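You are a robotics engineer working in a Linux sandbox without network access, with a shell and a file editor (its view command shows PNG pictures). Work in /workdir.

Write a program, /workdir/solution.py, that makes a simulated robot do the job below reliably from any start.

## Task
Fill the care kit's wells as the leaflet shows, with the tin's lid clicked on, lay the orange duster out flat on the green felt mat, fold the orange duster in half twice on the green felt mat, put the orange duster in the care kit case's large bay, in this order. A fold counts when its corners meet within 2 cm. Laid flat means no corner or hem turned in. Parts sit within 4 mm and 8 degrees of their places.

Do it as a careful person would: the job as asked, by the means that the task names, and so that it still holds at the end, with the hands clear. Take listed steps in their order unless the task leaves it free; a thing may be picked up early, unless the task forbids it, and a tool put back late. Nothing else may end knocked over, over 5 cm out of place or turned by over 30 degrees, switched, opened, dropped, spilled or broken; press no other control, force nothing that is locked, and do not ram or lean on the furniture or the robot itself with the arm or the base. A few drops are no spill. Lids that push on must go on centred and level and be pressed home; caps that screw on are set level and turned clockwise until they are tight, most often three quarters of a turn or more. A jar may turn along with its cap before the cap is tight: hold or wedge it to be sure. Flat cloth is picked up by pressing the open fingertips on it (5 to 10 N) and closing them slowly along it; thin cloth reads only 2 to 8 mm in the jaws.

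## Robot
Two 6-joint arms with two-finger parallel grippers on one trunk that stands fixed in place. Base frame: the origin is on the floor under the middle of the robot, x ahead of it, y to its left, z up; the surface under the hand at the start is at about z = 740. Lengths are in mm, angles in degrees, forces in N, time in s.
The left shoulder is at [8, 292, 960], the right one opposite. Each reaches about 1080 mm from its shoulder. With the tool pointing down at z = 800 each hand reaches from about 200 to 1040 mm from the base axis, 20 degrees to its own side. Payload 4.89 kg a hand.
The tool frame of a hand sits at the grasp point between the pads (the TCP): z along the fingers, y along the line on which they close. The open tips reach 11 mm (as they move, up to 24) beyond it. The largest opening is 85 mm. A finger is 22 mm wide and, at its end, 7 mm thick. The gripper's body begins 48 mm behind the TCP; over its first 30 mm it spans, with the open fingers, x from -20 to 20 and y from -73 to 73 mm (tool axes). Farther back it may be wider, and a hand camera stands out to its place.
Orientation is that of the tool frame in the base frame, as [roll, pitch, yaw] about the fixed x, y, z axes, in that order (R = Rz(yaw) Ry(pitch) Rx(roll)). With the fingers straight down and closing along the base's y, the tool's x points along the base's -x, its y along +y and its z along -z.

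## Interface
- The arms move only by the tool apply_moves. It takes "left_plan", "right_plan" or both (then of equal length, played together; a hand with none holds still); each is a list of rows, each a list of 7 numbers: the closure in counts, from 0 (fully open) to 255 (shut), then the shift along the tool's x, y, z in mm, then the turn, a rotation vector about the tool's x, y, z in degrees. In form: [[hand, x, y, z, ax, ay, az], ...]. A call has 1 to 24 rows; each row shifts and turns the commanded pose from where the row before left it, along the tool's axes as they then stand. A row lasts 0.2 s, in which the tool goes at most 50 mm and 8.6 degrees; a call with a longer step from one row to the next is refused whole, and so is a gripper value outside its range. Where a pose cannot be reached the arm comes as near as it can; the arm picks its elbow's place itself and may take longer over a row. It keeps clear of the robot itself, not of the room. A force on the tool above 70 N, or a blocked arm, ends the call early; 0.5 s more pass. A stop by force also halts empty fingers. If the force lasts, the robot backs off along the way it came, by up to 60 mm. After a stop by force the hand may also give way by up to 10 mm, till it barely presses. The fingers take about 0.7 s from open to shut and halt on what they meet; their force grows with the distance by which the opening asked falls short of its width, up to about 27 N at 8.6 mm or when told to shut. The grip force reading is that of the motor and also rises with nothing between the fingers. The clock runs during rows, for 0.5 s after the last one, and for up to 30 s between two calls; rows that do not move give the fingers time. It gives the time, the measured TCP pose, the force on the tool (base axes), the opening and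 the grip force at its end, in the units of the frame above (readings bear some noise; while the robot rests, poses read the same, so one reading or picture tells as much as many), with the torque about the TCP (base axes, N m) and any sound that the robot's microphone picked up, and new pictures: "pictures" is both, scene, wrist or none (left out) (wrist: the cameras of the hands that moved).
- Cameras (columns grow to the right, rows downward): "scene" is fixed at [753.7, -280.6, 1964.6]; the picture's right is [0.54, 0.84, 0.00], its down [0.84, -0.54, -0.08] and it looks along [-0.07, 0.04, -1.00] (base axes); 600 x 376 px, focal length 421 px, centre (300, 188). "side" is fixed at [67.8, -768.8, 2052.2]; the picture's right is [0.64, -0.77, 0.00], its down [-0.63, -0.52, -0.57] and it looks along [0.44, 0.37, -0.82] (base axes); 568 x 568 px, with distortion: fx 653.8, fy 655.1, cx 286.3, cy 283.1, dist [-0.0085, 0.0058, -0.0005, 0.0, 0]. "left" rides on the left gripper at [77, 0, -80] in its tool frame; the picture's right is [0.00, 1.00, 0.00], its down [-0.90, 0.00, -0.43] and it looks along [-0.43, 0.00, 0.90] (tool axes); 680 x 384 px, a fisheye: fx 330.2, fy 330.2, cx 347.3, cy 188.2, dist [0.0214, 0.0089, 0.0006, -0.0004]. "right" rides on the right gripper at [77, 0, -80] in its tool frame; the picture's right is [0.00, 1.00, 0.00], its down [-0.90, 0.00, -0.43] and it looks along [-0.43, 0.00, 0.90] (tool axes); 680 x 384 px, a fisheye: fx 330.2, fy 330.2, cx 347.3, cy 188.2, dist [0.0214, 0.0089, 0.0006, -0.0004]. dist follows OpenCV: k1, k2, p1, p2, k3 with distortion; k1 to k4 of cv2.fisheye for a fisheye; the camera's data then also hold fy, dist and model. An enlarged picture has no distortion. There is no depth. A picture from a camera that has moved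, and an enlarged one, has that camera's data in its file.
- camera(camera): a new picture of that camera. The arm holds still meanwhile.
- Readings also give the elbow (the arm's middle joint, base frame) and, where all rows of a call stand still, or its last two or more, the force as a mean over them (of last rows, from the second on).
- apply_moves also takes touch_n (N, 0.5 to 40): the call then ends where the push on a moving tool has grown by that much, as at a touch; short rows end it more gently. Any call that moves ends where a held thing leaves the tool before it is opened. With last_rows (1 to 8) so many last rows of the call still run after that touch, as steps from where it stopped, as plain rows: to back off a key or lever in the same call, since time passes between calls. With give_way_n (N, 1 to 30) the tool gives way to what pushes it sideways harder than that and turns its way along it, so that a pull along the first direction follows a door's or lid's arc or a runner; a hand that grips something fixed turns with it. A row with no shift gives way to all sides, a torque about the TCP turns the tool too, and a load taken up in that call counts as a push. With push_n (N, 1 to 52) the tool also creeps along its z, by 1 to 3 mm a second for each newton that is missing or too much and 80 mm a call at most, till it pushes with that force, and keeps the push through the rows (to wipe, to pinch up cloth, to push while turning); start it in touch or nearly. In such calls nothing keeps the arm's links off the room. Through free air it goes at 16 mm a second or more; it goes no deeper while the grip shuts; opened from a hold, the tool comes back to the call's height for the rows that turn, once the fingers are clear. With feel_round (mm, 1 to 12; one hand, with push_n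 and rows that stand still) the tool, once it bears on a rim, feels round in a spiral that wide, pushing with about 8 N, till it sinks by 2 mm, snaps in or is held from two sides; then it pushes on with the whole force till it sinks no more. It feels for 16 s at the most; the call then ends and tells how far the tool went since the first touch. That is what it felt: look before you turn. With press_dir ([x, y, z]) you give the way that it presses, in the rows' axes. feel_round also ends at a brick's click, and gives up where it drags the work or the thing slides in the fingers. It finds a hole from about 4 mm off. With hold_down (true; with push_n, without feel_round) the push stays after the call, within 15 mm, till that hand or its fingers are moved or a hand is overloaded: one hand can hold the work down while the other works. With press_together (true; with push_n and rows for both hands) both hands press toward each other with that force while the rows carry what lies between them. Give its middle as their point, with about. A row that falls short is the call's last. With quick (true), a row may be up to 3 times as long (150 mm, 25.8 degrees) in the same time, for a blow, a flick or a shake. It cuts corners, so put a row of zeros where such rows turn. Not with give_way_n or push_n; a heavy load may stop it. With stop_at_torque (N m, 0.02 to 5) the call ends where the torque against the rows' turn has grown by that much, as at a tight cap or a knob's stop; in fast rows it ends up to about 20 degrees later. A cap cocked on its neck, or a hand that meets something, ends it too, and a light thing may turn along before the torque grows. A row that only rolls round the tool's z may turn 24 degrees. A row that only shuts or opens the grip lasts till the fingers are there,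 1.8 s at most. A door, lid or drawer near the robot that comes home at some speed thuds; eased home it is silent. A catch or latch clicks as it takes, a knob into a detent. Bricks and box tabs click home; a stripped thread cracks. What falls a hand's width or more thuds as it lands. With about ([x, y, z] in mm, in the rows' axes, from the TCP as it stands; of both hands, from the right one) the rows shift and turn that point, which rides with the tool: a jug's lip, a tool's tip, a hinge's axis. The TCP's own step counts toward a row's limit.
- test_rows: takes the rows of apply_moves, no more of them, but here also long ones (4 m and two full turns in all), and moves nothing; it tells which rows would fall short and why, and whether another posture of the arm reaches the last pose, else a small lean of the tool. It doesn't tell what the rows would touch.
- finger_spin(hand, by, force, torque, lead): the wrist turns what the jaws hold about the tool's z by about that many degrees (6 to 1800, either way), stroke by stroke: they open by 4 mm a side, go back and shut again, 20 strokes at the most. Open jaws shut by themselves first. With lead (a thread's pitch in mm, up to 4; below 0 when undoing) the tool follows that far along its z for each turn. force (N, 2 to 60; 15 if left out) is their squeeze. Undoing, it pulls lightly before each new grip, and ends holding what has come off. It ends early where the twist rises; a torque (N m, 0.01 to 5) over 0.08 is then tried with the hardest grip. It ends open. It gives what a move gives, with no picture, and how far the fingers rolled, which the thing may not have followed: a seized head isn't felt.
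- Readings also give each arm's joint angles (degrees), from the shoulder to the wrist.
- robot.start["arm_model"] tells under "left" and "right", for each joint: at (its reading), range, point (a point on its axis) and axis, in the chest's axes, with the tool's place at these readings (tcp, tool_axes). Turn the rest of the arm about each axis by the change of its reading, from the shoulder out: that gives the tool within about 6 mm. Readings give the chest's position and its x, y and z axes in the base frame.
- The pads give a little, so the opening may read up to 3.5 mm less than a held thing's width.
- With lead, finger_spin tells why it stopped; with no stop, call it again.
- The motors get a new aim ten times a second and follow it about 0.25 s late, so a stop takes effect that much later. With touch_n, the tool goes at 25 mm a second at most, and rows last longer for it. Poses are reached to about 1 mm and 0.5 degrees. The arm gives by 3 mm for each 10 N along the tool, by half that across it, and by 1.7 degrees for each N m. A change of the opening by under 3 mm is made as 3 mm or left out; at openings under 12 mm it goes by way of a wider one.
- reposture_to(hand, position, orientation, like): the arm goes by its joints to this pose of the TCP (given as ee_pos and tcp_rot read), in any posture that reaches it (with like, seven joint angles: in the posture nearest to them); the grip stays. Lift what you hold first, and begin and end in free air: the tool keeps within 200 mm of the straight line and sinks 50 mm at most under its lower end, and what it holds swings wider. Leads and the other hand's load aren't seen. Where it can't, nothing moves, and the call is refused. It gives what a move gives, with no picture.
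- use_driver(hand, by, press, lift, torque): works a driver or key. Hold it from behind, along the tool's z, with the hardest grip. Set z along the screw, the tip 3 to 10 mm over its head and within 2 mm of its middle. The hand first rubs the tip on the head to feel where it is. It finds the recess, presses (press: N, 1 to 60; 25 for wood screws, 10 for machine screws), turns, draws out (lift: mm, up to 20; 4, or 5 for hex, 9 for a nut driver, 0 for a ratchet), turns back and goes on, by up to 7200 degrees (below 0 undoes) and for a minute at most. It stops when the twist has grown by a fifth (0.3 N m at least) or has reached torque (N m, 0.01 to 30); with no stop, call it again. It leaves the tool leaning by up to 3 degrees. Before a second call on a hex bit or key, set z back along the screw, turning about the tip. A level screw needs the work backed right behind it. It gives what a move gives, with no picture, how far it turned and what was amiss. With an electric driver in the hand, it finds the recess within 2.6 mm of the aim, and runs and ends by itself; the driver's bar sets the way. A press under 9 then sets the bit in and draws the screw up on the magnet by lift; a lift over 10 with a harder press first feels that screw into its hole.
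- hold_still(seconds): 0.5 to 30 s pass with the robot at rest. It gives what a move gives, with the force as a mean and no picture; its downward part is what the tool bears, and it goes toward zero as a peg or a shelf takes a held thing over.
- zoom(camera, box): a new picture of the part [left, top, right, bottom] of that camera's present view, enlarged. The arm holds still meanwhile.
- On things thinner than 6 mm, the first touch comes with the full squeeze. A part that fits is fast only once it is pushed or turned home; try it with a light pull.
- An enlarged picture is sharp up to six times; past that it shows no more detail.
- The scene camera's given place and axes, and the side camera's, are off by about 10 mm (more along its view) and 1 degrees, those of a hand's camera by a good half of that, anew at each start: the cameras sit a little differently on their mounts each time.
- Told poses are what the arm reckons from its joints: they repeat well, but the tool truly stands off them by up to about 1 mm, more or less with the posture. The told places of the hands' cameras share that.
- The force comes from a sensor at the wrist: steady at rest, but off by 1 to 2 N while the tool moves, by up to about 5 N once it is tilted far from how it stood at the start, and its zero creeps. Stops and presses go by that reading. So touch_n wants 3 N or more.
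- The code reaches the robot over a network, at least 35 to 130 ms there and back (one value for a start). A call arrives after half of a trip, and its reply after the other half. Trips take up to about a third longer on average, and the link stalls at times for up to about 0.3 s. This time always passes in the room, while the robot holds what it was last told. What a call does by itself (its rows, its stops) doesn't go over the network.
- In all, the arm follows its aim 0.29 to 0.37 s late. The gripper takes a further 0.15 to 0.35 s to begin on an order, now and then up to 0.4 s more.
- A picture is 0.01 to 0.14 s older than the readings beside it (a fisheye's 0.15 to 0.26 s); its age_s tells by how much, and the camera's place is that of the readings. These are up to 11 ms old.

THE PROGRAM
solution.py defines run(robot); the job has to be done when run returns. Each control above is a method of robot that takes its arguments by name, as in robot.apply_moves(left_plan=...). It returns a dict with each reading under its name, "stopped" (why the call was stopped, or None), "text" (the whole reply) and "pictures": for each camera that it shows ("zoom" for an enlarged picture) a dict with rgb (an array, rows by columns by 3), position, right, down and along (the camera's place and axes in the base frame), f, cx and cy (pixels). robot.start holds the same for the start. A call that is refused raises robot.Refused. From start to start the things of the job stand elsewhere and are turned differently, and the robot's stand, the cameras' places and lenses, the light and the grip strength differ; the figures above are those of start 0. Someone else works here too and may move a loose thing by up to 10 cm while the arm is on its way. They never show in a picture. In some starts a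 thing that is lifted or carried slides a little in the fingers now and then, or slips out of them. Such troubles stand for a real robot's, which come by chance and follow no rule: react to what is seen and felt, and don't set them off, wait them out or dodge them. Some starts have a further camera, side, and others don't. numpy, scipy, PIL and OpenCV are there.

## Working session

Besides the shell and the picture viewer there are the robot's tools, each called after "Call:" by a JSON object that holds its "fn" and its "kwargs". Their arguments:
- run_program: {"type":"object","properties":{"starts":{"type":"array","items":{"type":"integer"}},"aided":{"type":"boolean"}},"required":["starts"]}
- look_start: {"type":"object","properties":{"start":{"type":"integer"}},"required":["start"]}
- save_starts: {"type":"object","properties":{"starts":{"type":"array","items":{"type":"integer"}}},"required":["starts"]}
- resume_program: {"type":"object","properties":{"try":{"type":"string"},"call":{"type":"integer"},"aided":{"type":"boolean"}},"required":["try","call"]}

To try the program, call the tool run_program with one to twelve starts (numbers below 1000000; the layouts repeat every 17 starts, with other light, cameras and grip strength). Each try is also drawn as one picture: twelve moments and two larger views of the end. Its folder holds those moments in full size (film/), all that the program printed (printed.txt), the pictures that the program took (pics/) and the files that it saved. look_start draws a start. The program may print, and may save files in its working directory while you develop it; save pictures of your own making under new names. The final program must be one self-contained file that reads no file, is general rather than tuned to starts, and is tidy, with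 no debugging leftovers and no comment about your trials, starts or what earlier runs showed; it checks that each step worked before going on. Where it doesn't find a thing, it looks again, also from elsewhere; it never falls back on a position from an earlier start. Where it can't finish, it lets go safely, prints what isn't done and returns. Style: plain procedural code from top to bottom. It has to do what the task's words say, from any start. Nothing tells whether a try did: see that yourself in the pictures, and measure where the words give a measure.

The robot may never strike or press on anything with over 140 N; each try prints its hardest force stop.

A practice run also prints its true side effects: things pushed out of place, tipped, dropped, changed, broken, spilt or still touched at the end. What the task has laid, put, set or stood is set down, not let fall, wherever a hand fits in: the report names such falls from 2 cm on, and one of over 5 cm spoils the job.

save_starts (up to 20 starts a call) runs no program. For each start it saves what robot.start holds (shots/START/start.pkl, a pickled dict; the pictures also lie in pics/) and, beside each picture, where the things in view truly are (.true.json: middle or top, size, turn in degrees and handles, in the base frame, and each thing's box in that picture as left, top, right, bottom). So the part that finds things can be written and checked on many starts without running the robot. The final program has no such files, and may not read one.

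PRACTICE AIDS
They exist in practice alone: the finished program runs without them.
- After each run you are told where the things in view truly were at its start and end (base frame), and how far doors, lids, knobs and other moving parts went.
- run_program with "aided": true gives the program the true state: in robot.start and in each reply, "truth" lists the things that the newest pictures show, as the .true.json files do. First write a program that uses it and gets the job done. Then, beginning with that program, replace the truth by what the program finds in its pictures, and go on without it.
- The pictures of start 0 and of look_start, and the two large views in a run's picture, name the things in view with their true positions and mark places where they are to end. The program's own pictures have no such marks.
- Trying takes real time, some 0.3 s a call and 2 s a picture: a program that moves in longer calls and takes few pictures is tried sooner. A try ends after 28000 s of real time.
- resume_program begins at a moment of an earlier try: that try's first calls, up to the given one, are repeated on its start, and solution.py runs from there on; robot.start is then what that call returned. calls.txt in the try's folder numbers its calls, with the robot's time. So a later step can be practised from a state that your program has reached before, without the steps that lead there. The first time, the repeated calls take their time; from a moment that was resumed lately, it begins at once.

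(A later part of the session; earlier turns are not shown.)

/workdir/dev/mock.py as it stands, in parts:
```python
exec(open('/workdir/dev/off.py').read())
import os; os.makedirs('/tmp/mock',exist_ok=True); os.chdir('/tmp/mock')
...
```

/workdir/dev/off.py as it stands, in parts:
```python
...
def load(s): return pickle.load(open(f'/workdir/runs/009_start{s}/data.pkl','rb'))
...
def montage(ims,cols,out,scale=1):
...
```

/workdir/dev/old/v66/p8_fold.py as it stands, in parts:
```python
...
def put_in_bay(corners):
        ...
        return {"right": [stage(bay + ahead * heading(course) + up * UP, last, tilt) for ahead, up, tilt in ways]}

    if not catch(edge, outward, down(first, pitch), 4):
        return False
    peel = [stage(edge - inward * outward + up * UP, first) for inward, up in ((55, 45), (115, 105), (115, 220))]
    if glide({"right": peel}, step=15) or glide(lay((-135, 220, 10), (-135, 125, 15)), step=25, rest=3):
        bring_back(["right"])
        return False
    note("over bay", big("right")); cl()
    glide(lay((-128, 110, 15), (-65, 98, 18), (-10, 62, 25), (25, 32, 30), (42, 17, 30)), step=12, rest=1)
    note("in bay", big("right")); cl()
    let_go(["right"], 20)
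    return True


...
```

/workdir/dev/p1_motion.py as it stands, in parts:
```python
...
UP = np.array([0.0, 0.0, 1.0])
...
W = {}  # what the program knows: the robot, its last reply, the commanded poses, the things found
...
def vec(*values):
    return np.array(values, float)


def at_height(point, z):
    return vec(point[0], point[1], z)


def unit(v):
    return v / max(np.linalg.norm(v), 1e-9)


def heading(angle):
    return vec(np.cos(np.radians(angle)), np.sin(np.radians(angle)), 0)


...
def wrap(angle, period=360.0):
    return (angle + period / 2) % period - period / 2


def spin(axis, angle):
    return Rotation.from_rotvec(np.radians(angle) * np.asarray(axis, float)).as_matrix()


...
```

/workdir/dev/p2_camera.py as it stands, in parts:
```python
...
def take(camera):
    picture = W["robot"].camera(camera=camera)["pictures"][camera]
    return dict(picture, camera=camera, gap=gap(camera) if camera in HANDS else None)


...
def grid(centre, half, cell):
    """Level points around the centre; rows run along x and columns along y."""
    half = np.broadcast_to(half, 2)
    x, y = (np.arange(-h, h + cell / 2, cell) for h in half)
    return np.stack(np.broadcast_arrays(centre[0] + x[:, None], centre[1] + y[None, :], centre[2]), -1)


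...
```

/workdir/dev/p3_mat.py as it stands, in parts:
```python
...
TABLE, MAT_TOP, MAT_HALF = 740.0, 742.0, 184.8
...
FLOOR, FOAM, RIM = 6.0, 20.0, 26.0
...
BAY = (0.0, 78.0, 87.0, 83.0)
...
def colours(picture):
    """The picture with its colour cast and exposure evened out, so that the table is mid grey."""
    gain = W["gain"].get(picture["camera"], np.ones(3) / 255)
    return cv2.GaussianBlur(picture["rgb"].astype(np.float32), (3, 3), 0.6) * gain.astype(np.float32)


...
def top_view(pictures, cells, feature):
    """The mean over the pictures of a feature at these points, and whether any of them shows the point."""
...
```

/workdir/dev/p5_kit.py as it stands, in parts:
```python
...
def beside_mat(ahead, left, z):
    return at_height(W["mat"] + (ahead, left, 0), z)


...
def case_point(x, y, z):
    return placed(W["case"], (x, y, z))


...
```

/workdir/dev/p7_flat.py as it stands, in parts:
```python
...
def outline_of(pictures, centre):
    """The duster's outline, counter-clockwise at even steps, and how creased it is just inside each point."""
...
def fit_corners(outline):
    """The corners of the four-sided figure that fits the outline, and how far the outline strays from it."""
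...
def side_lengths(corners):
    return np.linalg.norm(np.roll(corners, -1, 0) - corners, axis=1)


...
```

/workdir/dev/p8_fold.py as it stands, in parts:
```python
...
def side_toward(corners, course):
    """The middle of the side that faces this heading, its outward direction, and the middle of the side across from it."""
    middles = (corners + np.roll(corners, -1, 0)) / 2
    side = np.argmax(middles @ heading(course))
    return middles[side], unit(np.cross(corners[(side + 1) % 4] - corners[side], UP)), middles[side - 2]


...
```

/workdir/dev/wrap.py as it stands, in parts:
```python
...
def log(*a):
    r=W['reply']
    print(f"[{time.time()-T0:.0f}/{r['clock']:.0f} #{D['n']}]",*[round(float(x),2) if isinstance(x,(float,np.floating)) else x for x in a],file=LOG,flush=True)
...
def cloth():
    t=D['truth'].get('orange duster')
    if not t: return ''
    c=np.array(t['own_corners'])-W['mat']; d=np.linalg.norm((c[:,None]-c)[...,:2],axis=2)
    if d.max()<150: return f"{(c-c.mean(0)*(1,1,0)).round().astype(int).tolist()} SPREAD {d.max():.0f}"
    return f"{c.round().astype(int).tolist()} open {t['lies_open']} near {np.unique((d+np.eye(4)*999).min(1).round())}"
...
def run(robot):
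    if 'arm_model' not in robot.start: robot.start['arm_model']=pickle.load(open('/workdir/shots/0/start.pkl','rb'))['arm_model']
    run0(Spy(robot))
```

```bash
cd /workdir; ls dev/var; cat dev/e2.py | head -40; cat > /tmp/v1.py <<'EOF'
exec(open('/workdir/dev/off.py').read())
import re
ims=[]
for d,n in (('100',9),('100',20),('85',19),('92',18),('93',12),('94',13),('96',9),('96',18)):
    row=[]
    for tag,k in (('view',n-1),('bay',n)):
        v=pickle.load(open(f'/workdir/runs/067_start{d}/{tag}{k:02d}.pkl','rb')); W.update(v['W']); P=v['pictures']
        c=np.array(v['truth']['own_corners']); 
        mid=np.array(v['truth']['centre']) if tag=='view' else case_point(*BAY[:2],14)
        mid=at_height(mid,750 if tag=='view' else 754)
        cells=grid(mid,105,0.7)
        im=np.clip(np.dstack([top_view(P[-1:] if tag=='bay' else P[:1],cells,lambda p:colours(p)[...,k])[0] for k in range(3)])*330,0,255).astype(np.uint8).copy()
        im=im[::-1,::-1].copy()
        for i,q in enumerate(c):
            u=(cells[-1,-1]-q)/0.7; cv2.putText(im,str(i),(int(u[1])-4,int(u[0])+4),0,0.4,(0,0,255),1)
        cv2.putText(im,f'{d}/{k}',(3,12),0,0.45,(255,255,255),1); ims.append(im)
montage(ims,4,'v1.png')
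EOF
python3 /tmp/v1.py; grep -v "score\|proud\|filled" runs/067_start72/log.txt | cut -c1-210 | sed -n '4,75p'
```

```text
e0
e1
e2
e3
e4
e5
e6
e7
g0
g1
g2
g3
g4
s0
s1
s2
s3
s4
s5
s6
s7
ROUNDS=10; TRIES=1; BACKS=0; FLIP=-1
SRC='/workdir/runs/056_start10'
OFF=12
def fold_second(corners):
    end, outward, goal = side_toward(corners, -90)
    course, hemward = unit(goal - end), side_toward(corners, 0)[1]
    axes, edge = down(bearing(hemward)), end + OFF * hemward
    park("left")
    if not catch({"right": (edge, axes, 46)}, outward, 2):
        return let_go(["right"])
    length = np.linalg.norm(goal - end)
    held = (pose("right")[0] + tip_length(0) * pose("right")[1][:, 2] - edge) @ course
    log('held',held)
    def stage(along, up):
        point, _ = tips_on(edge + along * course + 2 * along / length * hemward, axes, 0, up)
        return point, leant("right", point, axes)
    arc = [stage(length / 2 + ahead * (length / 2 - held - 6), 8 + up * (length / 2 - held)) for ahead, up in ((-0.6, 0.5), (0, 0.8), (0.5, 0.6))]
    glide({"right": arc[:2]}, step=12); note("top", big("right")); cl()
    glide({"right": arc[2:] + [stage(length - held - 16, 32)]}, step=12, rest=2)
    note("laid", big("right")); cl()
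    work_jaws({"right": (0, 20, 40, 50, 50)}, -course)
    glide({"right": [stage(length - held + ahead, up) for ahead, up in ((25, 26), (35, 60), (35, 110))]}, step=14)
    note("released", big("right")); cl()
    smooth("right", goal + 53 * hemward - 72 * course, course)
    note("stroked", big("right")); cl()
def run(robot):
    dbegin(robot); log('wall',time.strftime('%X'))
    try:
        W.update(pickle.load(open(SRC+'/W00.pkl','rb'))); W['in the way']=np.zeros((0,3)); W['missed']=[]
        corners,sides,astray=measure_duster()
        fold_second(corners)
        corners,sides,astray=measure_duster()
    except Unfinished as e: log('UNFINISHED',e)
    except Exception:
        import traceback; log(traceback.format_exc())
    log('wall',time.strftime('%X'))
[258/94 #45]   gathered True gap 85.2 2.0
[339/119 #60] survey True ['tin', 'lid', 'brush', 'slicker', 'eraser', 'dauber', 'dye', 'oil']
[976/589 #317] KIT DONE
[984/592 #321] view d1 0.23 [ 80.3 119.3 170.9 188.4] 15.99 | [[59, 22, 20], [12, -27, 9], [-30, -45, 10], [90, 48, 24]] open 0.22 near [40. 46.]
[988/592 #321]   hem -1.68
[988/592 #321] LAY_BY_CORNER
[1029/610 #326]   gathered True gap 85.2 9.6
[1098/629 #335] view d2 0.39 [ 52.4 140.2 410.2 431.1] 122.2 | [[-4, -20, 22], [-218, 90, -1], [-141, 68, 8], [62, -59, 1]] open 0.4 near [77. 80.]
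[1098/629 #335]   hem -0.01
[1098/629 #335] LAY_BY_HEM
[1134/642 #340]   gathered True gap 2.4 2.4
[1231/659 #347]   ahead 18624
[1267/670 #354] view d3 0.64 [123.6 226.  269.4 286.9] 10.21 | [[40, -42, 10], [-43, 214, 2], [-50, 123, 7], [-168, -98, 1]] open 0.63 near [ 91. 188. 215.]
[1267/670 #354]   hem 1.16
[1267/670 #354] LAY_BY_HEM
[1311/682 #359]   gathered True gap 2.0 2.0
[1379/694 #363] BRING_BACK
[1453/712 #372] view d4 0.52 [175.3 192.5 201.1 227.9] 33.8 | [[74, -57, 6], [81, 127, 1], [-70, 136, 1], [-78, -58, 1]] open 0.5 near [151. 152.]
[1455/712 #372]   hem -1.17
[1455/712 #372] LAY_BY_CORNER
[1500/729 #377]   gathered True gap 85.2 1.6
[1588/748 #386] view d5 0.4 [ 52.8 221.4 227.  394.3] 88.59 | [[-208, 103, 0], [-84, 41, 37], [30, -21, 21], [-47, 38, 2]] open 0.39 near [ 37.  97. 139.]
[1589/748 #386]   hem -0.15
[1589/748 #386] LAY_BY_HEM
[1632/762 #391]   gathered False gap 0.0 2.0
[1652/770 #397] view d6 0.34 [ 60.6 193.3 204.7 356.6] 61.86 | [[-184, 111, 3], [-97, 43, 34], [31, -18, 23], [-47, 38, 2]] open 0.34 near [ 50.  96. 110.]
[1652/770 #397]   hem -0.43
[1652/770 #397] LAY_BY_HEM
[1701/783 #402]   gathered True gap 2.0 3.2
[1713/783 #403]   stop stopped in row 5 (left hand): the held thing left the tool; the commanded pose is now the 
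[1713/785 #403] BRING_BACK
[1722/785 #404]   stop stopped in row 4 (right hand): the force on the tool passed its limit at 70 N (the reading
[1759/798 #412] view d7 0.45 [ 52.3 196.1 289.6 448.6] 116.93 | [[-201, 50, -1], [-82, -95, 1], [102, -94, 13], [-137, -40, 7]] open 0.44 near [ 78. 110. 184.]
[1759/798 #412]   hem -0.34
[1759/798 #412] LAY_BY_HEM
[1802/812 #417]   gathered True gap 3.2 2.0
[1813/812 #418]   stop stopped in row 5 (left hand): the held thing left the tool; the commanded pose is now the 
[1813/814 #418] BRING_BACK
[1863/830 #427] view d8 0.22 [ 66.9  88.3 193.2 286.9] 63.28 | [[-169, 23, 11], [-55, -49, 1], [111, -48, 16], [-81, -47, 0]] open 0.24 near [ 26. 112. 166.]
[1863/830 #427]   hem -0.68
[1863/830 #427] LAY_BY_CORNER
[1926/848 #432]   gathered True gap 85.2 2.4
[1947/848 #433]   stop stopped in row 11 (right hand): the force on the tool passed its limit at 70 N (the readin
[1947/851 #433] BRING_BACK
[1974/864 #442] view d9 0.35 [ 75.5 157.2 198.9 270.7] 31.11 | [[-112, -34, 1], [52, 75, 19], [-26, 200, 9], [53, 10, 27]] open 0.34 near [ 65. 147. 171.]
[1974/864 #442]   hem -0.07
[1974/864 #442] LAY_BY_HEM
[2006/877 #447]   gathered True gap 1.6 2.4
[2015/877 #448]   stop stopped in row 5 (right hand): the held thing left the tool; the commanded pose is now the
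[2015/879 #448] BRING_BACK
[2062/894 #457] view d10 0.26 [ 42.3 185.1 237.8 258.5] 48.9 | [[-26, -19, 1], [-6, 83, 1], [103, 110, 11], [-84, 130, 0]] open 0.27 near [ 91. 104. 112.]
[2062/894 #457]   hem -1.1
[2062/894 #457] LAY_BY_CORNER
[2113/914 #462]   gathered True gap 84.8 2.0
[2205/934 #471] view d11 0.19 [114.1 178.  849.7 963.2] 848.73 | [[-127, -19, 18], [-68, 160, 19], [37, -11, 20], [-85, 104, 6]] open 0.21 near [ 59. 130. 164.]
[2205/934 #471]   hem -0.8
[2205/934 #471] LAY_BY_CORNER
[2260/949 #476]   gathered True gap 84.8 1.6
[2289/949 #477]   stop stopped in row 11 (right hand): the held thing left the tool; the commanded pose is now th
[2289/952 #477] BRING_BACK
[2314/965 #486] view d12 0.3 [115.  119.1 162.8 256.4] 28.17 | [[-129, 129, 4], [-110, 244, -1], [-9, 148, 1], [-29, 63, 19]] open 0.28 near [ 87. 117.]
[2315/965 #486]   hem -1.37
[2315/965 #486] LAY_BY_CORNER
[2397/984 #491]   gathered True gap 84.8 2.0
[2422/984 #492]   stop stopped in row 10 (right hand): the held thing left the tool; the commanded pose is now th
[2422/987 #492] BRING_BACK
[2441/1000 #501] view d13 0.27 [112.3 119.7 174.7 200.8] 25.69 | [[-155, 98, 2], [-85, 232, -1], [-42, 121, 7], [-101, 71, 25]] open 0.28 near [ 60.  77. 119.]
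[2441/1000 #501]   hem -1.35
[2441/1000 #501] LAY_BY_CORNER
[2532/1018 #506]   gathered True gap 84.8 3.2
[2552/1018 #507]   stop stopped in row 11 (right hand): the held thing left the tool; the commanded pose is now th
[2552/1020 #507] BRING_BACK
```

View /workdir/pics/v1.png

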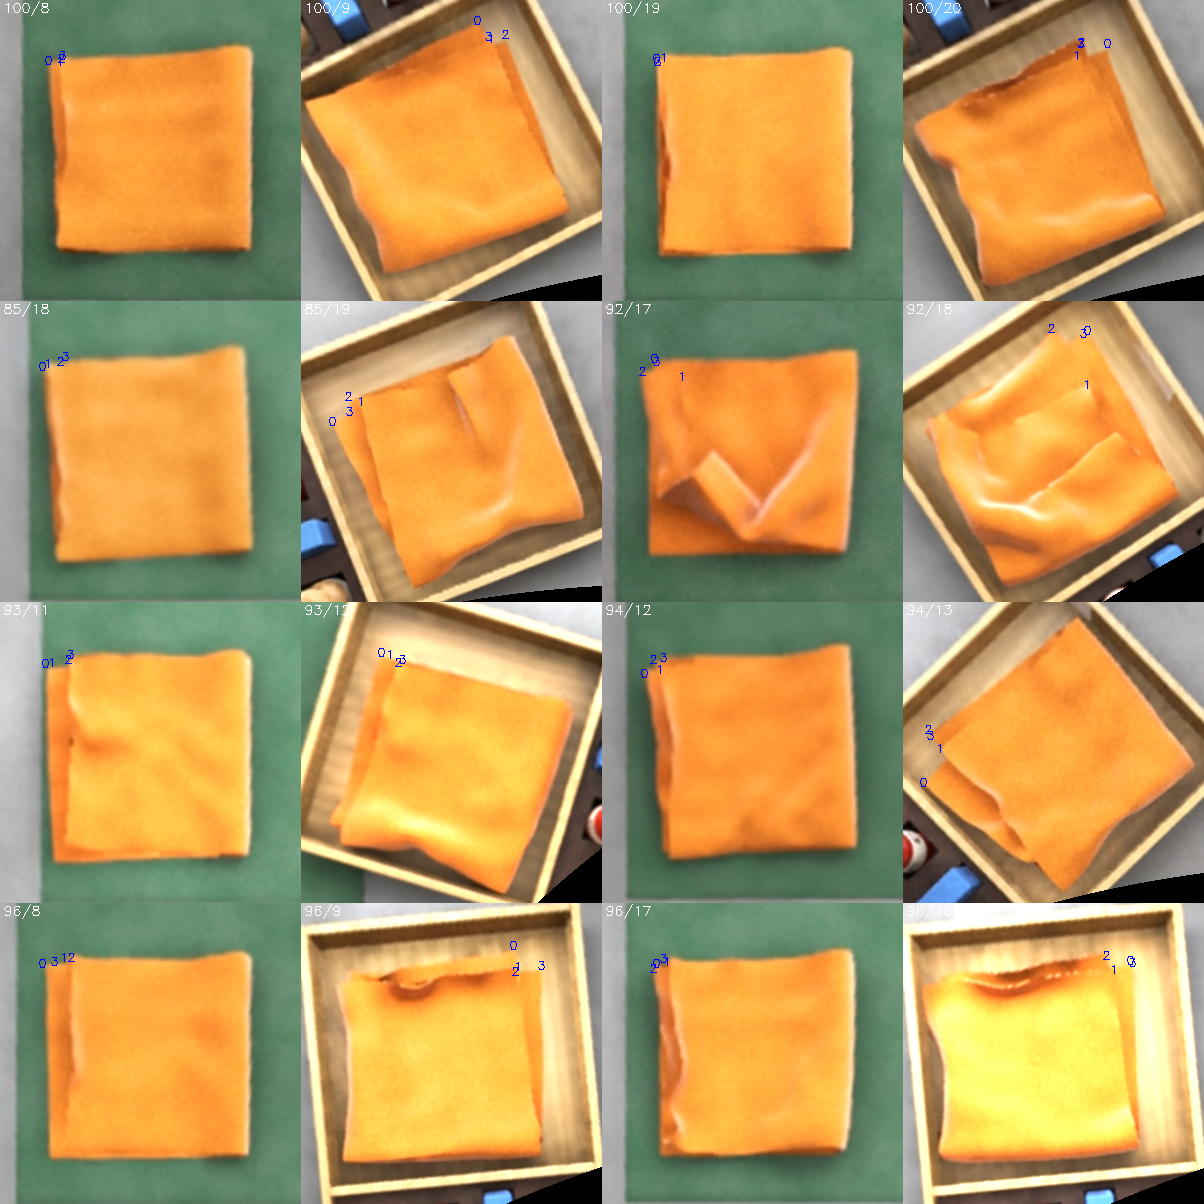

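```bash
cd /workdir; cat > /tmp/v2.py <<'EOF'
exec(open('/workdir/dev/off.py').read())
import re
F=sorted(glob.glob('/workdir/runs/067_start72/d*_view.png'))[3:21]
montage([np.array(Image.open(f))[20:330,60:360] for f in F],6,'v2.png',0.85)
# fold errors
for d in sorted(glob.glob('/workdir/runs/06[67]_start*')):
    V=[pickle.load(open(f,'rb')) for f in sorted(glob.glob(d+'/view*.pkl'))]
    for a,b in zip(V,V[1:]):
        ca,cb=np.array(a['truth']['own_corners']),np.array(b['truth']['own_corners'])
        da=np.linalg.norm((ca[:,None]-ca)[...,:2],axis=2); db=np.linalg.norm((cb[:,None]-cb)[...,:2],axis=2)
        if (da+np.eye(4)*999).min(1).max()<22 and da.max()>250 and db.max()<60:
            W.update(a['W']); oa=outline_of(a['pictures'],beside_mat(0,30,MAT_TOP+3))[0]; ka,_=fit_corners(oa)
            ob,cr=outline_of(b['pictures'],beside_mat(0,30,MAT_TOP+3)); kb,ast=fit_corners(ob)
            end,out,goal=side_toward(ka,-90); c=unit(goal-end); h=side_toward(ka,0)[1]; L=np.linalg.norm(goal-end)
            f,_,l=side_toward(kb,-90)
            moved=ca@c<(ca@c).mean()
            e=(cb[moved].mean(0)-cb[~moved].mean(0)); 
            print(d[-11:],'e along %5.1f hem %5.1f'%(e@c,e@h),'| moved',((cb[moved]-cb[~moved].mean(0))@c).round(),'still',((cb[~moved]-cb[~moved].mean(0))@c).round(),'drift %.1f'%((cb[~moved]-ca[~moved]).mean(0)@c),'| L %.0f fold-mid %5.1f left %5.1f'%(L,(f-(end+goal)/2)@c,(l-goal)@c),'spread %.0f'%db.max(),'cr %.2f'%cr.mean())
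EOF
python3 /tmp/v2.py
```

```text
066_start68 e along  -9.5 hem   7.0 | moved [-15.  -4.] still [ 0. -0.] drift 2.5 | L 274 fold-mid   0.7 left   1.2 spread 19 cr 0.17
066_start69 e along   1.5 hem  -0.5 | moved [ 6. -3.] still [ 4. -4.] drift 0.5 | L 276 fold-mid   3.5 left   3.5 spread 10 cr 0.15
066_start71 e along  -5.5 hem  -0.4 | moved [  1. -12.] still [ 4. -4.] drift -1.0 | L 277 fold-mid   1.1 left   0.4 spread 16 cr 0.13
066_start74 e along -18.0 hem   3.7 | moved [-20. -17.] still [ 7. -7.] drift 3.5 | L 274 fold-mid  -0.4 left   2.7 spread 26 cr 0.21
066_start76 e along  -9.2 hem  12.5 | moved [  1. -19.] still [ 0. -0.] drift 2.0 | L 280 fold-mid   2.0 left   0.9 spread 27 cr 0.30
066_start77 e along -21.0 hem   2.3 | moved [-21. -20.] still [-2.  2.] drift 2.5 | L 277 fold-mid  -3.8 left   0.9 spread 24 cr 0.23
066_start78 e along -11.4 hem   9.2 | moved [ -6. -17.] still [-1.  1.] drift 1.0 | L 276 fold-mid   1.4 left   0.8 spread 19 cr 0.22
066_start81 e along -28.1 hem  -8.9 | moved [-38. -18.] still [ 7. -7.] drift 3.5 | L 277 fold-mid -13.5 left   3.1 spread 47 cr 0.24
066_start82 e along  11.5 hem  -8.9 | moved [13. 10.] still [ 3. -3.] drift 3.0 | L 275 fold-mid  11.1 left   9.3 spread 20 cr 0.09
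066_start84 e along  -0.0 hem  -4.5 | moved [-3.  3.] still [-1.  1.] drift -1.5 | L 277 fold-mid  -0.6 left  -1.1 spread 12 cr 0.08
67_start100 e along   5.5 hem  -2.4 | moved [10.  2.] still [ 1. -1.] drift -1.0 | L 276 fold-mid   4.0 left   4.0 spread 10 cr 0.10
67_start100 e along  -3.0 hem   0.5 | moved [-6. -0.] still [ 0. -0.] drift 1.0 | L 273 fold-mid   2.2 left   1.4 spread 6 cr 0.08
067_start81 e along   0.6 hem  16.0 | moved [10. -9.] still [ 4. -4.] drift 2.0 | L 276 fold-mid   8.3 left  12.5 spread 22 cr 0.16
067_start85 e along  12.0 hem  -4.4 | moved [14. 10.] still [ 2. -2.] drift -0.5 | L 276 fold-mid  11.0 left   7.7 spread 17 cr 0.05
067_start85 e along  25.0 hem  -1.5 | moved [21. 29.] still [ 14. -14.] drift 13.5 | L 273 fold-mid  28.4 left  19.9 spread 44 cr 0.31
067_start86 e along  -1.5 hem   0.5 | moved [ 1. -3.] still [-1.  1.] drift 1.0 | L 274 fold-mid   1.2 left   1.2 spread 4 cr 0.16
067_start90 e along  11.0 hem   0.5 | moved [16.  6.] still [ 5. -5.] drift -1.5 | L 279 fold-mid   9.9 left   9.8 spread 22 cr 0.10
067_start90 e along   2.0 hem  -1.5 | moved [ 7. -3.] still [ 3. -3.] drift -1.5 | L 277 fold-mid   4.2 left   1.3 spread 12 cr 0.11
067_start92 e along  -4.6 hem -10.0 | moved [-19.   9.] still [ 1. -1.] drift -0.5 | L 277 fold-mid  -2.3 left   0.3 spread 28 cr 0.36
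067_start93 e along -14.0 hem   4.0 | moved [-13. -14.] still [ 2. -2.] drift 1.5 | L 276 fold-mid  -0.2 left   1.3 spread 18 cr 0.25
067_start93 e along  -0.1 hem  10.0 | moved [ 1. -2.] still [ 9. -9.] drift 1.0 | L 277 fold-mid   2.5 left   0.9 spread 22 cr 0.11
067_start94 e along   4.1 hem  -9.0 | moved [10. -1.] still [ 4. -4.] drift -0.5 | L 276 fold-mid   5.1 left   3.4 spread 17 cr 0.18
067_start96 e along -13.5 hem   3.5 | moved [-11. -16.] still [ 4. -4.] drift 0.5 | L 276 fold-mid  -0.6 left   1.8 spread 20 cr 0.13
067_start96 e along  -0.5 hem  -3.0 | moved [-6.  4.] still [ 2. -2.] drift 0.0 | L 275 fold-mid   6.6 left   1.8 spread 11 cr 0.19
067_start97 e along   3.0 hem  -1.0 | moved [14. -8.] still [ 2. -2.] drift 5.0 | L 276 fold-mid   6.0 left   4.7 spread 23 cr 0.25
```

View /workdir/pics/v2.png

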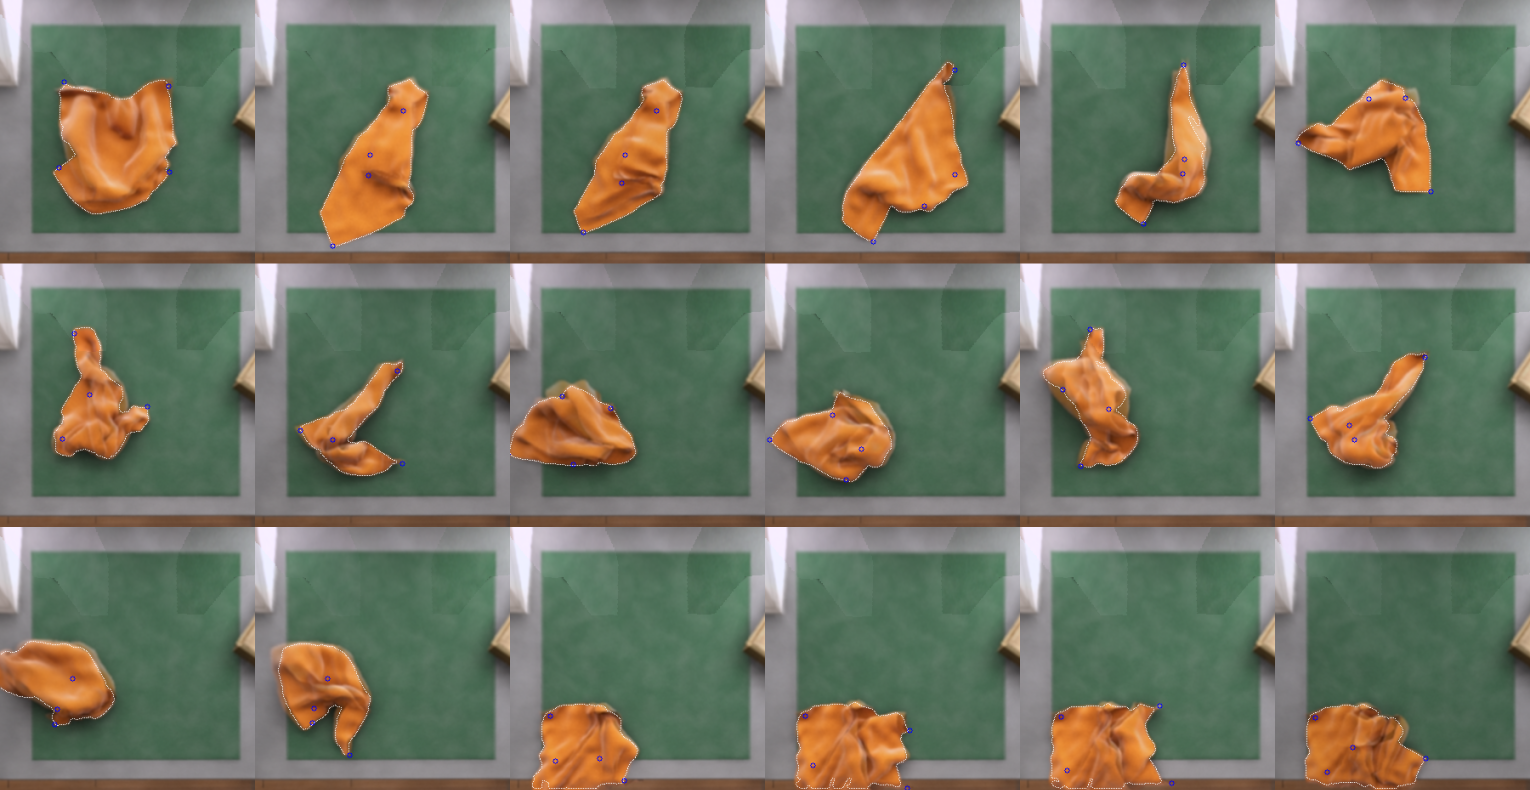

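```bash
cd /workdir; cat > /tmp/v3.py <<'EOF'
exec(open('/workdir/dev/off.py').read())
import re,ast
def fmt(a): return ' '.join('%4.0f'%x for x in a)
def frame_of(P,k):
    pass
for d in sorted(glob.glob('/workdir/runs/06[3-7]_start*')):
    fs=sorted(glob.glob(d+'/view*.pkl')+glob.glob(d+'/bay*.pkl')+glob.glob(d+'/keep*.pkl'),key=lambda f:int(re.search(r'(\d+)\.pkl',f).group(1)))
    ends=[np.array(ast.literal_eval(re.search(r'\[\[.*\]\]',l).group(0)),float) for l in open(d+'/log.txt') if l.startswith('   cloth end')]
    order=None; q=None; nb=0; cr={}
    for f in fs:
        v=pickle.load(open(f,'rb'))
        if 'keep' in f:
            if v[0]!='bay': continue
            nb+=1
            if nb%2 or q is None: continue
            W.update(v[3]); c=ends[nb//2-1]+W['mat']; isbay=True
        else:
            W.update(v['W']); c=np.array(v['truth']['own_corners']); isbay='bay' in f
        D=np.linalg.norm((c[:,None]-c)[...,:2],axis=2)
        if not isbay:
            q=None
            if v['truth']['lies_open']>0.95:
                m=c-c.mean(0); order=[np.argmax(m@w) for w in ((-1,1,0),(1,1,0),(1,-1,0),(-1,-1,0))]
            if order is not None and len(set(order))==4 and D.max()<50:
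                q=c[order]-c.mean(0)
        elif q is not None:
            bay=case_point(*BAY[:2],FLOOR)
            course=min(W['case'][3]+vec(0,180),key=lambda course: heading(course)@(bay-W['base']['right']))
            r=(c[order]-bay)@spin(UP,course+180); off=r.mean(0); r=r-off
            sp=lambda z:np.linalg.norm((z[:,None]-z)[...,:2],axis=2).max()
            print(d[-11:],'u',fmt(q[:,1]),'->',fmt(r[:,1]),'| v',fmt(q[:,0]),'->',fmt(r[:,0]),'| at %3.0f %3.0f'%(off[0],off[1]),'sp %2.0f %2.0f'%(sp(q),sp(r)),'crs %4.0f'%wrap(course)); q=None
EOF
python3 /tmp/v3.py; sed -n '361,364p' runs/067_start72/calls.txt | cut -c1-400; ls runs/067_start72 runs/067_start72/pics | head -8; grep -n "SHORT" runs/066*/log.txt | cut -c1-330 | head
```

```text
063_start58 u    7    0    2  -10 ->    3   -1    2   -4 | v   -2    2   -0    0 ->    5    3    1  -10 | at  66  52 sp 17 16 crs  124
063_start61 u   -1   -1   -1    2 ->    3    1    1   -5 | v    2   -2   -2    2 ->   -1    1   -0    0 | at 354 408 sp  5  9 crs -133
063_start63 u    2   -2    6   -6 ->   -1    3    8  -10 | v   -4    2    2    0 ->    1    0   -1   -0 | at  70  53 sp 13 18 crs  112
063_start66 u    6    8    2  -16 ->   11   -6  -10    5 | v   -7   -3    6    5 ->   13   -1   -5   -7 | at  58 -53 sp 24 28 crs  118
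066_start68 u    5    5    1  -10 ->    2    6    1   -9 | v   -6   -0    2    6 ->    1   -0   -1    0 | at  57  56 sp 19 15 crs -158
066_start69 u    3   -5    5   -4 ->   -6   -5   10    1 | v    1   -0   -1    1 ->   11    6   -3  -14 | at  62  61 sp 10 26 crs  100
066_start71 u    7   -1    4   -9 ->    6    2    4  -12 | v   -1    2   -2    2 ->   -2    0   -2    4 | at  51  75 sp 16 19 crs -164
066_start74 u    2   16  -10   -8 ->  -66  -79   69   76 | v   -0   -3    1    3 ->   30   64  -46  -49 | at  75   6 sp 26 192 crs  152
066_start76 u    8    7    5  -20 ->    3    6    8  -18 | v  -19   -4   11   13 ->  -29   -8   12   25 | at -99 408 sp 43 58 crs  163
066_start77 u    8   13  -10  -11 ->    0   16   -7   -9 | v   -1   -1    0    2 ->    6   -1   -3   -3 | at  57  56 sp 24 25 crs -136
066_start78 u    5    7   -0  -11 ->   -1    6    5   -9 | v   -6   -2    6    4 ->    3    2    1   -6 | at  68  58 sp 19 17 crs -133
066_start82 u   -3   -9    7    4 ->   -9   -8   14    2 | v    3    6   -6   -3 ->   11    9  -13   -7 | at  57  60 sp 20 33 crs -105
066_start84 u    2    3    2   -6 ->   -4    0   -1    6 | v   -4    1   -1    5 ->   -2   -3   -1    6 | at -403   9 sp 12 13 crs  100
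67_start100 u   -2   -3    7   -1 ->   -6   -2   12   -4 | v    0    2   -1   -2 ->    9   -2   -5   -2 | at  62  60 sp 10 22 crs  117
67_start100 u    2    1    1   -4 ->   -5    4    4   -3 | v    1   -1   -1    2 ->   14   -3   -2   -9 | at  54  54 sp  6 22 crs  117
067_start85 u   -4   -8    8    4 ->   -3   -0   13  -10 | v    1    4   -3   -1 ->    7   -3   -5    1 | at  55  56 sp 17 24 crs -158
067_start92 u    3    2   12  -16 ->    4    4   19  -27 | v    6    4   -3   -7 ->   11    8   -9  -10 | at  55  53 sp 28 46 crs  124
067_start93 u    4   10   -8   -6 ->    3    9   -7   -5 | v   -2   -2    4    0 ->    2    1    0   -3 | at  52  58 sp 18 16 crs  163
067_start94 u    2   -6    8   -4 ->   -8   -7   20   -5 | v    4    5   -6   -3 ->   11    7  -13   -4 | at  61  60 sp 17 37 crs -136
067_start96 u    3   11   -4   -9 ->   -3   12   -3   -6 | v   -1   -2    2    2 ->   13   -5   -3   -5 | at  56  59 sp 20 24 crs   95
067_start96 u    3   -2    5   -5 ->    0   -1    6   -5 | v    0    3   -4    1 ->    7    8  -10   -5 | at  53  59 sp 11 19 crs   95
361 686.8 s apply_moves
362 689.8 s apply_moves
363 694.4 s apply_moves
364 696.3 s apply_moves
runs/067_start72:
calls.txt
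d01_view.png
d02_view.png
d03_view.png
d04_view.png
d05_view.png
d06_view.png
runs/066_start68/log.txt:38:[487/201 #112] SHORT right [ -48.6 -251.6   71.9] [ -0.7  -0.2 -11.1] 0.5 [] |  | gap 70.5 58.0
runs/066_start68/log.txt:40:[501/208 #116] SHORT right [ -47.7 -251.   107.7] [  0.    0.6 -15.3] 0.1 [] |  | gap 70.5 0.0
runs/066_start68/log.txt:96:[1216/522 #296] SHORT left [-112.8  -25.2   32. ] [ 0.   1.8 -6.3] 0.49 [] |  | gap 2.1 2.3
runs/066_start68/log.txt:102:[1403/560 #315] SHORT left [ 76.1 127.3  87.7] [ 1.4  0.7 -8. ] 0.32 [] |  | gap 12.0 12.0
runs/066_start68/log.txt:107:[1472/580 #325] SHORT right [-164.5   81.4   32.2] [-0.4  0.1 -6.1] 0.54 [] |  | gap 2.9 2.1
runs/066_start68/log.txt:113:[1725/618 #344] SHORT left [ 74.4 143.6  88.2] [ 1.5  0.8 -8.1] 0.21 [] |  | gap 12.5 12.0
runs/066_start68/log.txt:124:[1989/674 #369] SHORT right [-65.9 -73.1  30.1] [-1.5  2.3 -5.9] 0.51 [] |  | gap 84.8 2.3
runs/066_start69/log.txt:30:[317/166 #100] SHORT right [-148.8 -363.8   75.3] [-0.6  0.3 -7.1] 0.14 [] |  | gap 85.1 58.5
runs/066_start69/log.txt:32:[330/174 #104] SHORT right [-148.1 -364.9  111.3] [ -1.1  -0.2 -11.7] 0.14 [] |  | gap 85.1 0.0
runs/066_start69/log.txt:124:[1747/708 #408] SHORT left [ 66.7 140.4  89.8] [ 1.3  0.1 -6.8] 0.22 [] |  | gap 12.0 12.3
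```

```bash
cd /workdir; cat > /tmp/v4.py <<'EOF'
exec(open('/workdir/dev/off.py').read())
import re,ast
def fmt(a): return ' '.join('%4.0f'%x for x in a)
for d in ['066_start%d'%s for s in (68,69,71,77,78,82)]+['063_start58','063_start63']:
    L=open('/workdir/runs/'+d+'/log.txt').read().splitlines()
    k=[pickle.load(open(f,'rb')) for f in sorted(glob.glob('/workdir/runs/'+d+'/keep*.pkl'))][-1]; W.update(k[3])
    bay=case_point(*BAY[:2],FLOOR); course=min(W['case'][3]+vec(0,180),key=lambda course: heading(course)@(bay-W['base']['right']))
    tag=''; out=[]
    for l in L:
        if not l.startswith('   cloth'):
            tag=re.sub(r'^\[.*?\] ','',l)[:8]; continue
        c=np.array(ast.literal_eval(re.search(r'\[\[.*\]\]',l).group(0)),float)
        if float(re.search(r'open (\S+)',l).group(1))>0.95:
            m=c-c.mean(0); order=[np.argmax(m@w) for w in ((-1,1,0),(1,1,0),(1,-1,0),(-1,-1,0))]; out=[]
        if np.ptp(c,axis=0).max()>100: continue
        c=c[order]
        if tag.startswith(('over bay','in bay','bay')):
            r=(c+W['mat']-bay)@spin(UP,course+180); r[:,1]*=np.sign(r[:,1].mean())
            out.append(f"  {tag:9s} v {fmt(r[:,0])} u {fmt(r[:,1])} z {fmt(r[:,2])}")
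        elif tag.startswith('caught') and out is not None:
            out=[f"  {tag:9s} v {fmt(c[:,0]-c[:,0].mean())} u {fmt(c[:,1]-c[:,1].mean())} z {fmt(c[:,2])}"]
    print(d); print('\n'.join(out))
EOF
python3 /tmp/v4.py; ls runs/066_start69/*.png | tail -12; ls runs/066_start69/film
```

```text
066_start68
  caught 0  v   -4   -0   -0    6 u    4    5    2  -10 z    1    2   15   10
  over bay  v  139  154  169  168 u   55   56   50   41 z   20   24   26   27
  in bay |  v   56   56   55   56 u   57   61   58   47 z    1    2   16   11
  bay |  |  v   58   57   56   57 u   58   61   56   46 z    1    3   17   12
066_start69
  caught 0  v    0    1    0   -1 u    4   -4    6   -6 z    1    2   14    8
  over bay  v  125  131  153  152 u   43   45   63   58 z    4   10   22   35
  in bay |  v   73   68   59   46 u   56   57   71   62 z    1    3   14   10
  bay |  |  v   73   68   59   47 u   56   57   71   62 z    1    3   15   11
066_start71
  caught 0  v   -6    2   -1    6 u    8    0    4  -12 z    1    1    9    5
  over bay  v  153  152  163  166 u   86   83   84   68 z   39   37   41   38
  in bay |  v   50   52   49   55 u   81   77   81   63 z    3    3    7    6
  bay |  |  v   50   52   49   55 u   81   78   79   63 z    3    3   12    9
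066_start77
  caught 0  v  -10   -2    4    8 u    9   15  -10  -13 z    2    3    6    5
  over bay  v  111  131  152  159 u   46   66   45   50 z   16   23   27   32
  in bay |  v   62   54   53   55 u   56   72   49   48 z    6    2   10   10
  bay |  |  v   63   56   54   54 u   56   72   49   47 z    6    2   11   12
066_start78
  caught 0  v   -5    2    7   -4 u    4    6   -1   -9 z    1    2    4    4
  over bay  v  138  142  156  151 u   55   61   59   43 z    9   11   14   25
  in bay |  v   71   70   69   60 u   57   64   63   48 z    1    3    5    4
  bay |  |  v   71   70   69   62 u   57   64   63   49 z    1    3    5    6
066_start82
  caught 0  v    4    9   -9   -4 u   -2   -7   10   -0 z    1    1    9   16
  over bay  v  136  142  161  161 u   50   51   67   57 z   10   14   38   34
  in bay |  v   68   66   44   50 u   51   52   74   62 z    0    2    6    8
  bay |  |  v   68   66   44   50 u   51   52   74   62 z    0    2    7    9
063_start58
  caught 0  v   -4    3    4   -2 u    8   -0    2   -8 z    1    6   16   14
  over bay  v  126  144  155  158 u   64   61   68   53 z   14   19   23   35
  in bay |  v   71   70   67   57 u   56   52   55   48 z    1    7   18   11
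  bay |  |  v   71   70   68   57 u   56   52   54   48 z    1    7   19   12
063_start63
  caught 0  v   -6    2    2    2 u    3   -3    7   -8 z    1    1   11    8
  over bay  v  143  145  159  159 u   51   56   59   40 z    8   10   14   18
  in bay |  v   71   70   69   67 u   52   56   61   41 z    1    1   13   11
  bay |  |  v   71   70   69   70 u   52   56   61   43 z    1    1   14    9
runs/066_start69/d10_top.png
runs/066_start69/d11_caught.png
runs/066_start69/d12_laid.png
runs/066_start69/d13_released.png
runs/066_start69/d14_stroked.png
runs/066_start69/d15_top.png
runs/066_start69/d16_caught.png
runs/066_start69/d17_overbay.png
runs/066_start69/d18_inbay.png
runs/066_start69/d19_bay.png
runs/066_start69/d20_bay.png
runs/066_start69/film.png
00_0s.png
01_38s.png
02_70s.png
03_105s.png
04_150s.png
05_214s.png
06_267s.png
07_369s.png
08_512s.png
09_676s.png
10_750s.png
11_849s.png
```

```bash
cd /workdir; cat > /tmp/v5.py <<'EOF'
exec(open('/workdir/dev/off.py').read())
import re,subprocess
Q=[];R=[]
for d in sorted(glob.glob('/workdir/runs/06[3-7]_start*')):
    V=[pickle.load(open(f,'rb')) for f in sorted(glob.glob(d+'/view*.pkl'))]
    order=None
    for a,b in zip(V,V[1:]):
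        ca,cb=np.array(a['truth']['own_corners']),np.array(b['truth']['own_corners'])
        if a['truth']['lies_open']>0.95:
            m=ca-ca.mean(0); order=[np.argmax(m@w) for w in ((-1,1,0),(1,1,0),(1,-1,0),(-1,-1,0))]
        da=np.linalg.norm((ca[:,None]-ca)[...,:2],axis=2); db=np.linalg.norm((cb[:,None]-cb)[...,:2],axis=2)
        if (da+np.eye(4)*999).min(1).max()<22 and da.max()>250 and db.max()<60:
            W.update(a['W']); oa,cra=outline_of(a['pictures'],beside_mat(0,30,MAT_TOP+3)); ka,asa=fit_corners(oa)
            ob,cr=outline_of(b['pictures'],beside_mat(0,30,MAT_TOP+3)); kb,ast=fit_corners(ob)
            end,out,goal=side_toward(ka,-90); c=unit(goal-end); f,_,l=side_toward(kb,-90)
            q=cb[order]-cb.mean(0); d3=np.linalg.norm(cb[:,None]-cb,axis=2).max()
            R.append((db.max(),d[-11:],d3,cr.mean(),cra.mean(),cr.max(),(f-(end+goal)/2)@c,(l-goal)@c,ast,side_lengths(kb).min(),side_lengths(kb).max(),side_lengths(ka).max(),np.ptp(np.sort(side_lengths(ka))[:2]),np.ptp(np.sort(side_lengths(ka))[2:]),asa))
            if '067' in d: Q.append(q[:,:2])
print('sp 3d | cr crhalf crmax | foldmid left | astray smin smax | half: long dshort dlong astray')
for r in sorted(R): print('%2.0f %s %2.0f | %.2f %.2f %.2f | %5.1f %5.1f | %4.1f %3.0f %3.0f | %3.0f %4.1f %4.1f %4.1f'%r)
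T=[]
for l in subprocess.run(['python3','/tmp/v3.py'],capture_output=True,text=True).stdout.splitlines():
    n=np.array(re.findall(r'-?\d+',l[11:]),float)
    if abs(n[16])<100 and n[19]<60: T.append(np.column_stack([n[12:16]-n[8:12],n[4:8]-n[:4]]))
sp=lambda z:np.linalg.norm(z[:,None]-z,axis=2).max()
print(np.mean(Q,0),np.mean(T,0),len(T))
for u in (0,-2,-4):
  for h in (0,2,4,6,8):
    s=np.array([(0,0),(0,0),(h,u),(h,u)])
    m=np.array([[(sp(q+s),sp(q+s+t)) for t in T] for q in Q if sp(q)<26])
    print(u,h,'mat %.2f both %.2f mean %.1f %.1f'%((m[...,0]<=20).mean(),(m.max(-1)<=20).mean(),m[...,0].mean(),m[...,1].mean()))
EOF
python3 /tmp/v5.py
```

```text
sp 3d | cr crhalf crmax | foldmid left | astray smin smax | half: long dshort dlong astray
 4 067_start86  6 | 0.16 0.05 0.43 |   1.2   1.2 |  5.7 136 145 | 276  1.3  4.3  5.9
 5 063_start61 11 | 0.07 0.20 0.28 |   1.5   1.4 |  6.2 136 141 | 274  2.6  0.4  6.7
 6 67_start100 11 | 0.08 0.02 0.20 |   2.2   1.4 |  3.9 135 140 | 274  2.0  1.8  5.8
10 066_start69 15 | 0.15 0.03 0.50 |   3.5   3.5 |  5.2 136 142 | 280  0.3  7.4  5.6
10 67_start100 10 | 0.10 0.02 0.24 |   4.0   4.0 |  3.7 135 143 | 276  4.2  0.7  4.4
11 067_start96 13 | 0.19 0.04 0.44 |   6.6   1.8 |  5.4 128 141 | 278  1.9  5.9  6.7
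12 067_start90 13 | 0.11 0.11 0.26 |   4.2   1.3 |  4.9 135 141 | 279  1.6  3.9  4.7
12 066_start84 13 | 0.08 0.03 0.22 |  -0.6  -1.1 |  4.1 137 142 | 279  0.4  4.4  4.3
13 063_start63 15 | 0.19 0.04 0.41 |   1.3   1.4 |  5.6 132 145 | 280  1.5  5.3  3.7
15 064_start10 16 | 0.10 0.08 0.25 |  11.0   8.9 |  3.9 135 144 | 279  0.2  5.2  4.4
16 066_start71 17 | 0.13 0.03 0.37 |   1.1   0.4 |  3.4 136 141 | 281  2.6  8.7  4.9
17 067_start94 18 | 0.18 0.03 0.46 |   5.1   3.4 |  8.3 132 141 | 280  4.2  7.4  4.7
17 063_start58 21 | 0.21 0.06 0.53 |  -1.6  -1.6 |  4.2 136 139 | 279  0.8  8.9  6.8
17 067_start85 18 | 0.05 0.01 0.14 |  11.0   7.7 |  4.3 133 142 | 278  1.6  3.0  5.2
18 067_start93 19 | 0.25 0.22 0.67 |  -0.2   1.3 | 10.8 137 145 | 279  4.2  4.2  7.2
19 066_start78 19 | 0.22 0.04 0.51 |   1.4   0.8 |  6.5 136 144 | 276  1.0  1.1  5.0
19 066_start68 21 | 0.17 0.06 0.41 |   0.7   1.2 |  4.3 137 144 | 277  0.1  7.0  6.8
20 066_start82 21 | 0.09 0.06 0.21 |  11.1   9.3 |  4.7 136 140 | 276  4.4  1.3  7.7
20 067_start96 22 | 0.13 0.02 0.47 |  -0.6   1.8 |  3.9 137 142 | 277  2.6  2.9  4.8
21 063_start56 23 | 0.34 0.08 0.96 |   6.6   4.9 |  6.0 122 152 | 285  6.6 15.5  9.6
22 067_start90 22 | 0.10 0.11 0.26 |   9.9   9.8 |  4.7 133 143 | 281  7.1  4.2  7.3
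22 067_start81 22 | 0.16 0.05 0.41 |   8.3  12.5 | 20.0 141 156 | 278  0.2  4.0  7.0
22 067_start93 23 | 0.11 0.18 0.32 |   2.5   0.9 |  4.5 135 142 | 280  2.9  5.2  7.2
23 067_start97 23 | 0.25 0.03 0.51 |   6.0   4.7 |  6.5 126 148 | 279  0.8  5.3  5.4
24 066_start77 25 | 0.23 0.10 0.63 |  -3.8   0.9 |  3.8 138 145 | 279  2.1  3.9  5.7
24 063_start66 27 | 0.19 0.07 0.44 |   0.8   0.6 |  4.0 135 148 | 277  0.2 11.0  8.2
26 066_start74 26 | 0.21 0.08 0.54 |  -0.4   2.7 |  6.0 136 143 | 280  6.5 12.0  9.8
27 066_start76 27 | 0.30 0.19 0.48 |   2.0   0.9 |  3.1 136 143 | 282  8.7  5.2  8.6
28 067_start92 28 | 0.36 0.07 0.84 |  -2.3   0.3 |  5.9 136 146 | 278  2.3  0.4  4.2
44 067_start85 44 | 0.31 0.06 0.79 |  28.4  19.9 |  7.7  99 159 | 277  0.5  7.4  7.6
47 066_start81 49 | 0.24 0.06 0.89 | -13.5   3.1 |  8.0 135 164 | 281  6.2  9.1  8.8
[[-0.72 -1.42]
 [ 0.62 -0.35]
 [-0.85  5.78]
 [ 0.95 -4.02]] [[ 7.06 -3.83]
 [ 0.33  0.56]
 [-3.72  2.67]
 [-4.28  0.33]] 18
0 0 mat 0.62 both 0.20 mean 15.8 25.0
0 2 mat 0.62 both 0.23 mean 15.9 24.4
0 4 mat 0.62 both 0.26 mean 16.3 24.0
0 6 mat 0.54 both 0.26 mean 16.9 23.7
0 8 mat 0.54 both 0.28 mean 17.8 23.7
-2 0 mat 0.69 both 0.22 mean 15.9 24.7
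-2 2 mat 0.62 both 0.24 mean 16.0 24.1
-2 4 mat 0.62 both 0.27 mean 16.2 23.7
-2 6 mat 0.62 both 0.30 mean 16.8 23.4
-2 8 mat 0.62 both 0.32 mean 17.7 23.4
-4 0 mat 0.62 both 0.23 mean 16.3 24.6
-4 2 mat 0.62 both 0.26 mean 16.3 24.1
-4 4 mat 0.62 both 0.29 mean 16.6 23.6
-4 6 mat 0.62 both 0.34 mean 17.1 23.4
-4 8 mat 0.62 both 0.35 mean 17.9 23.3
```

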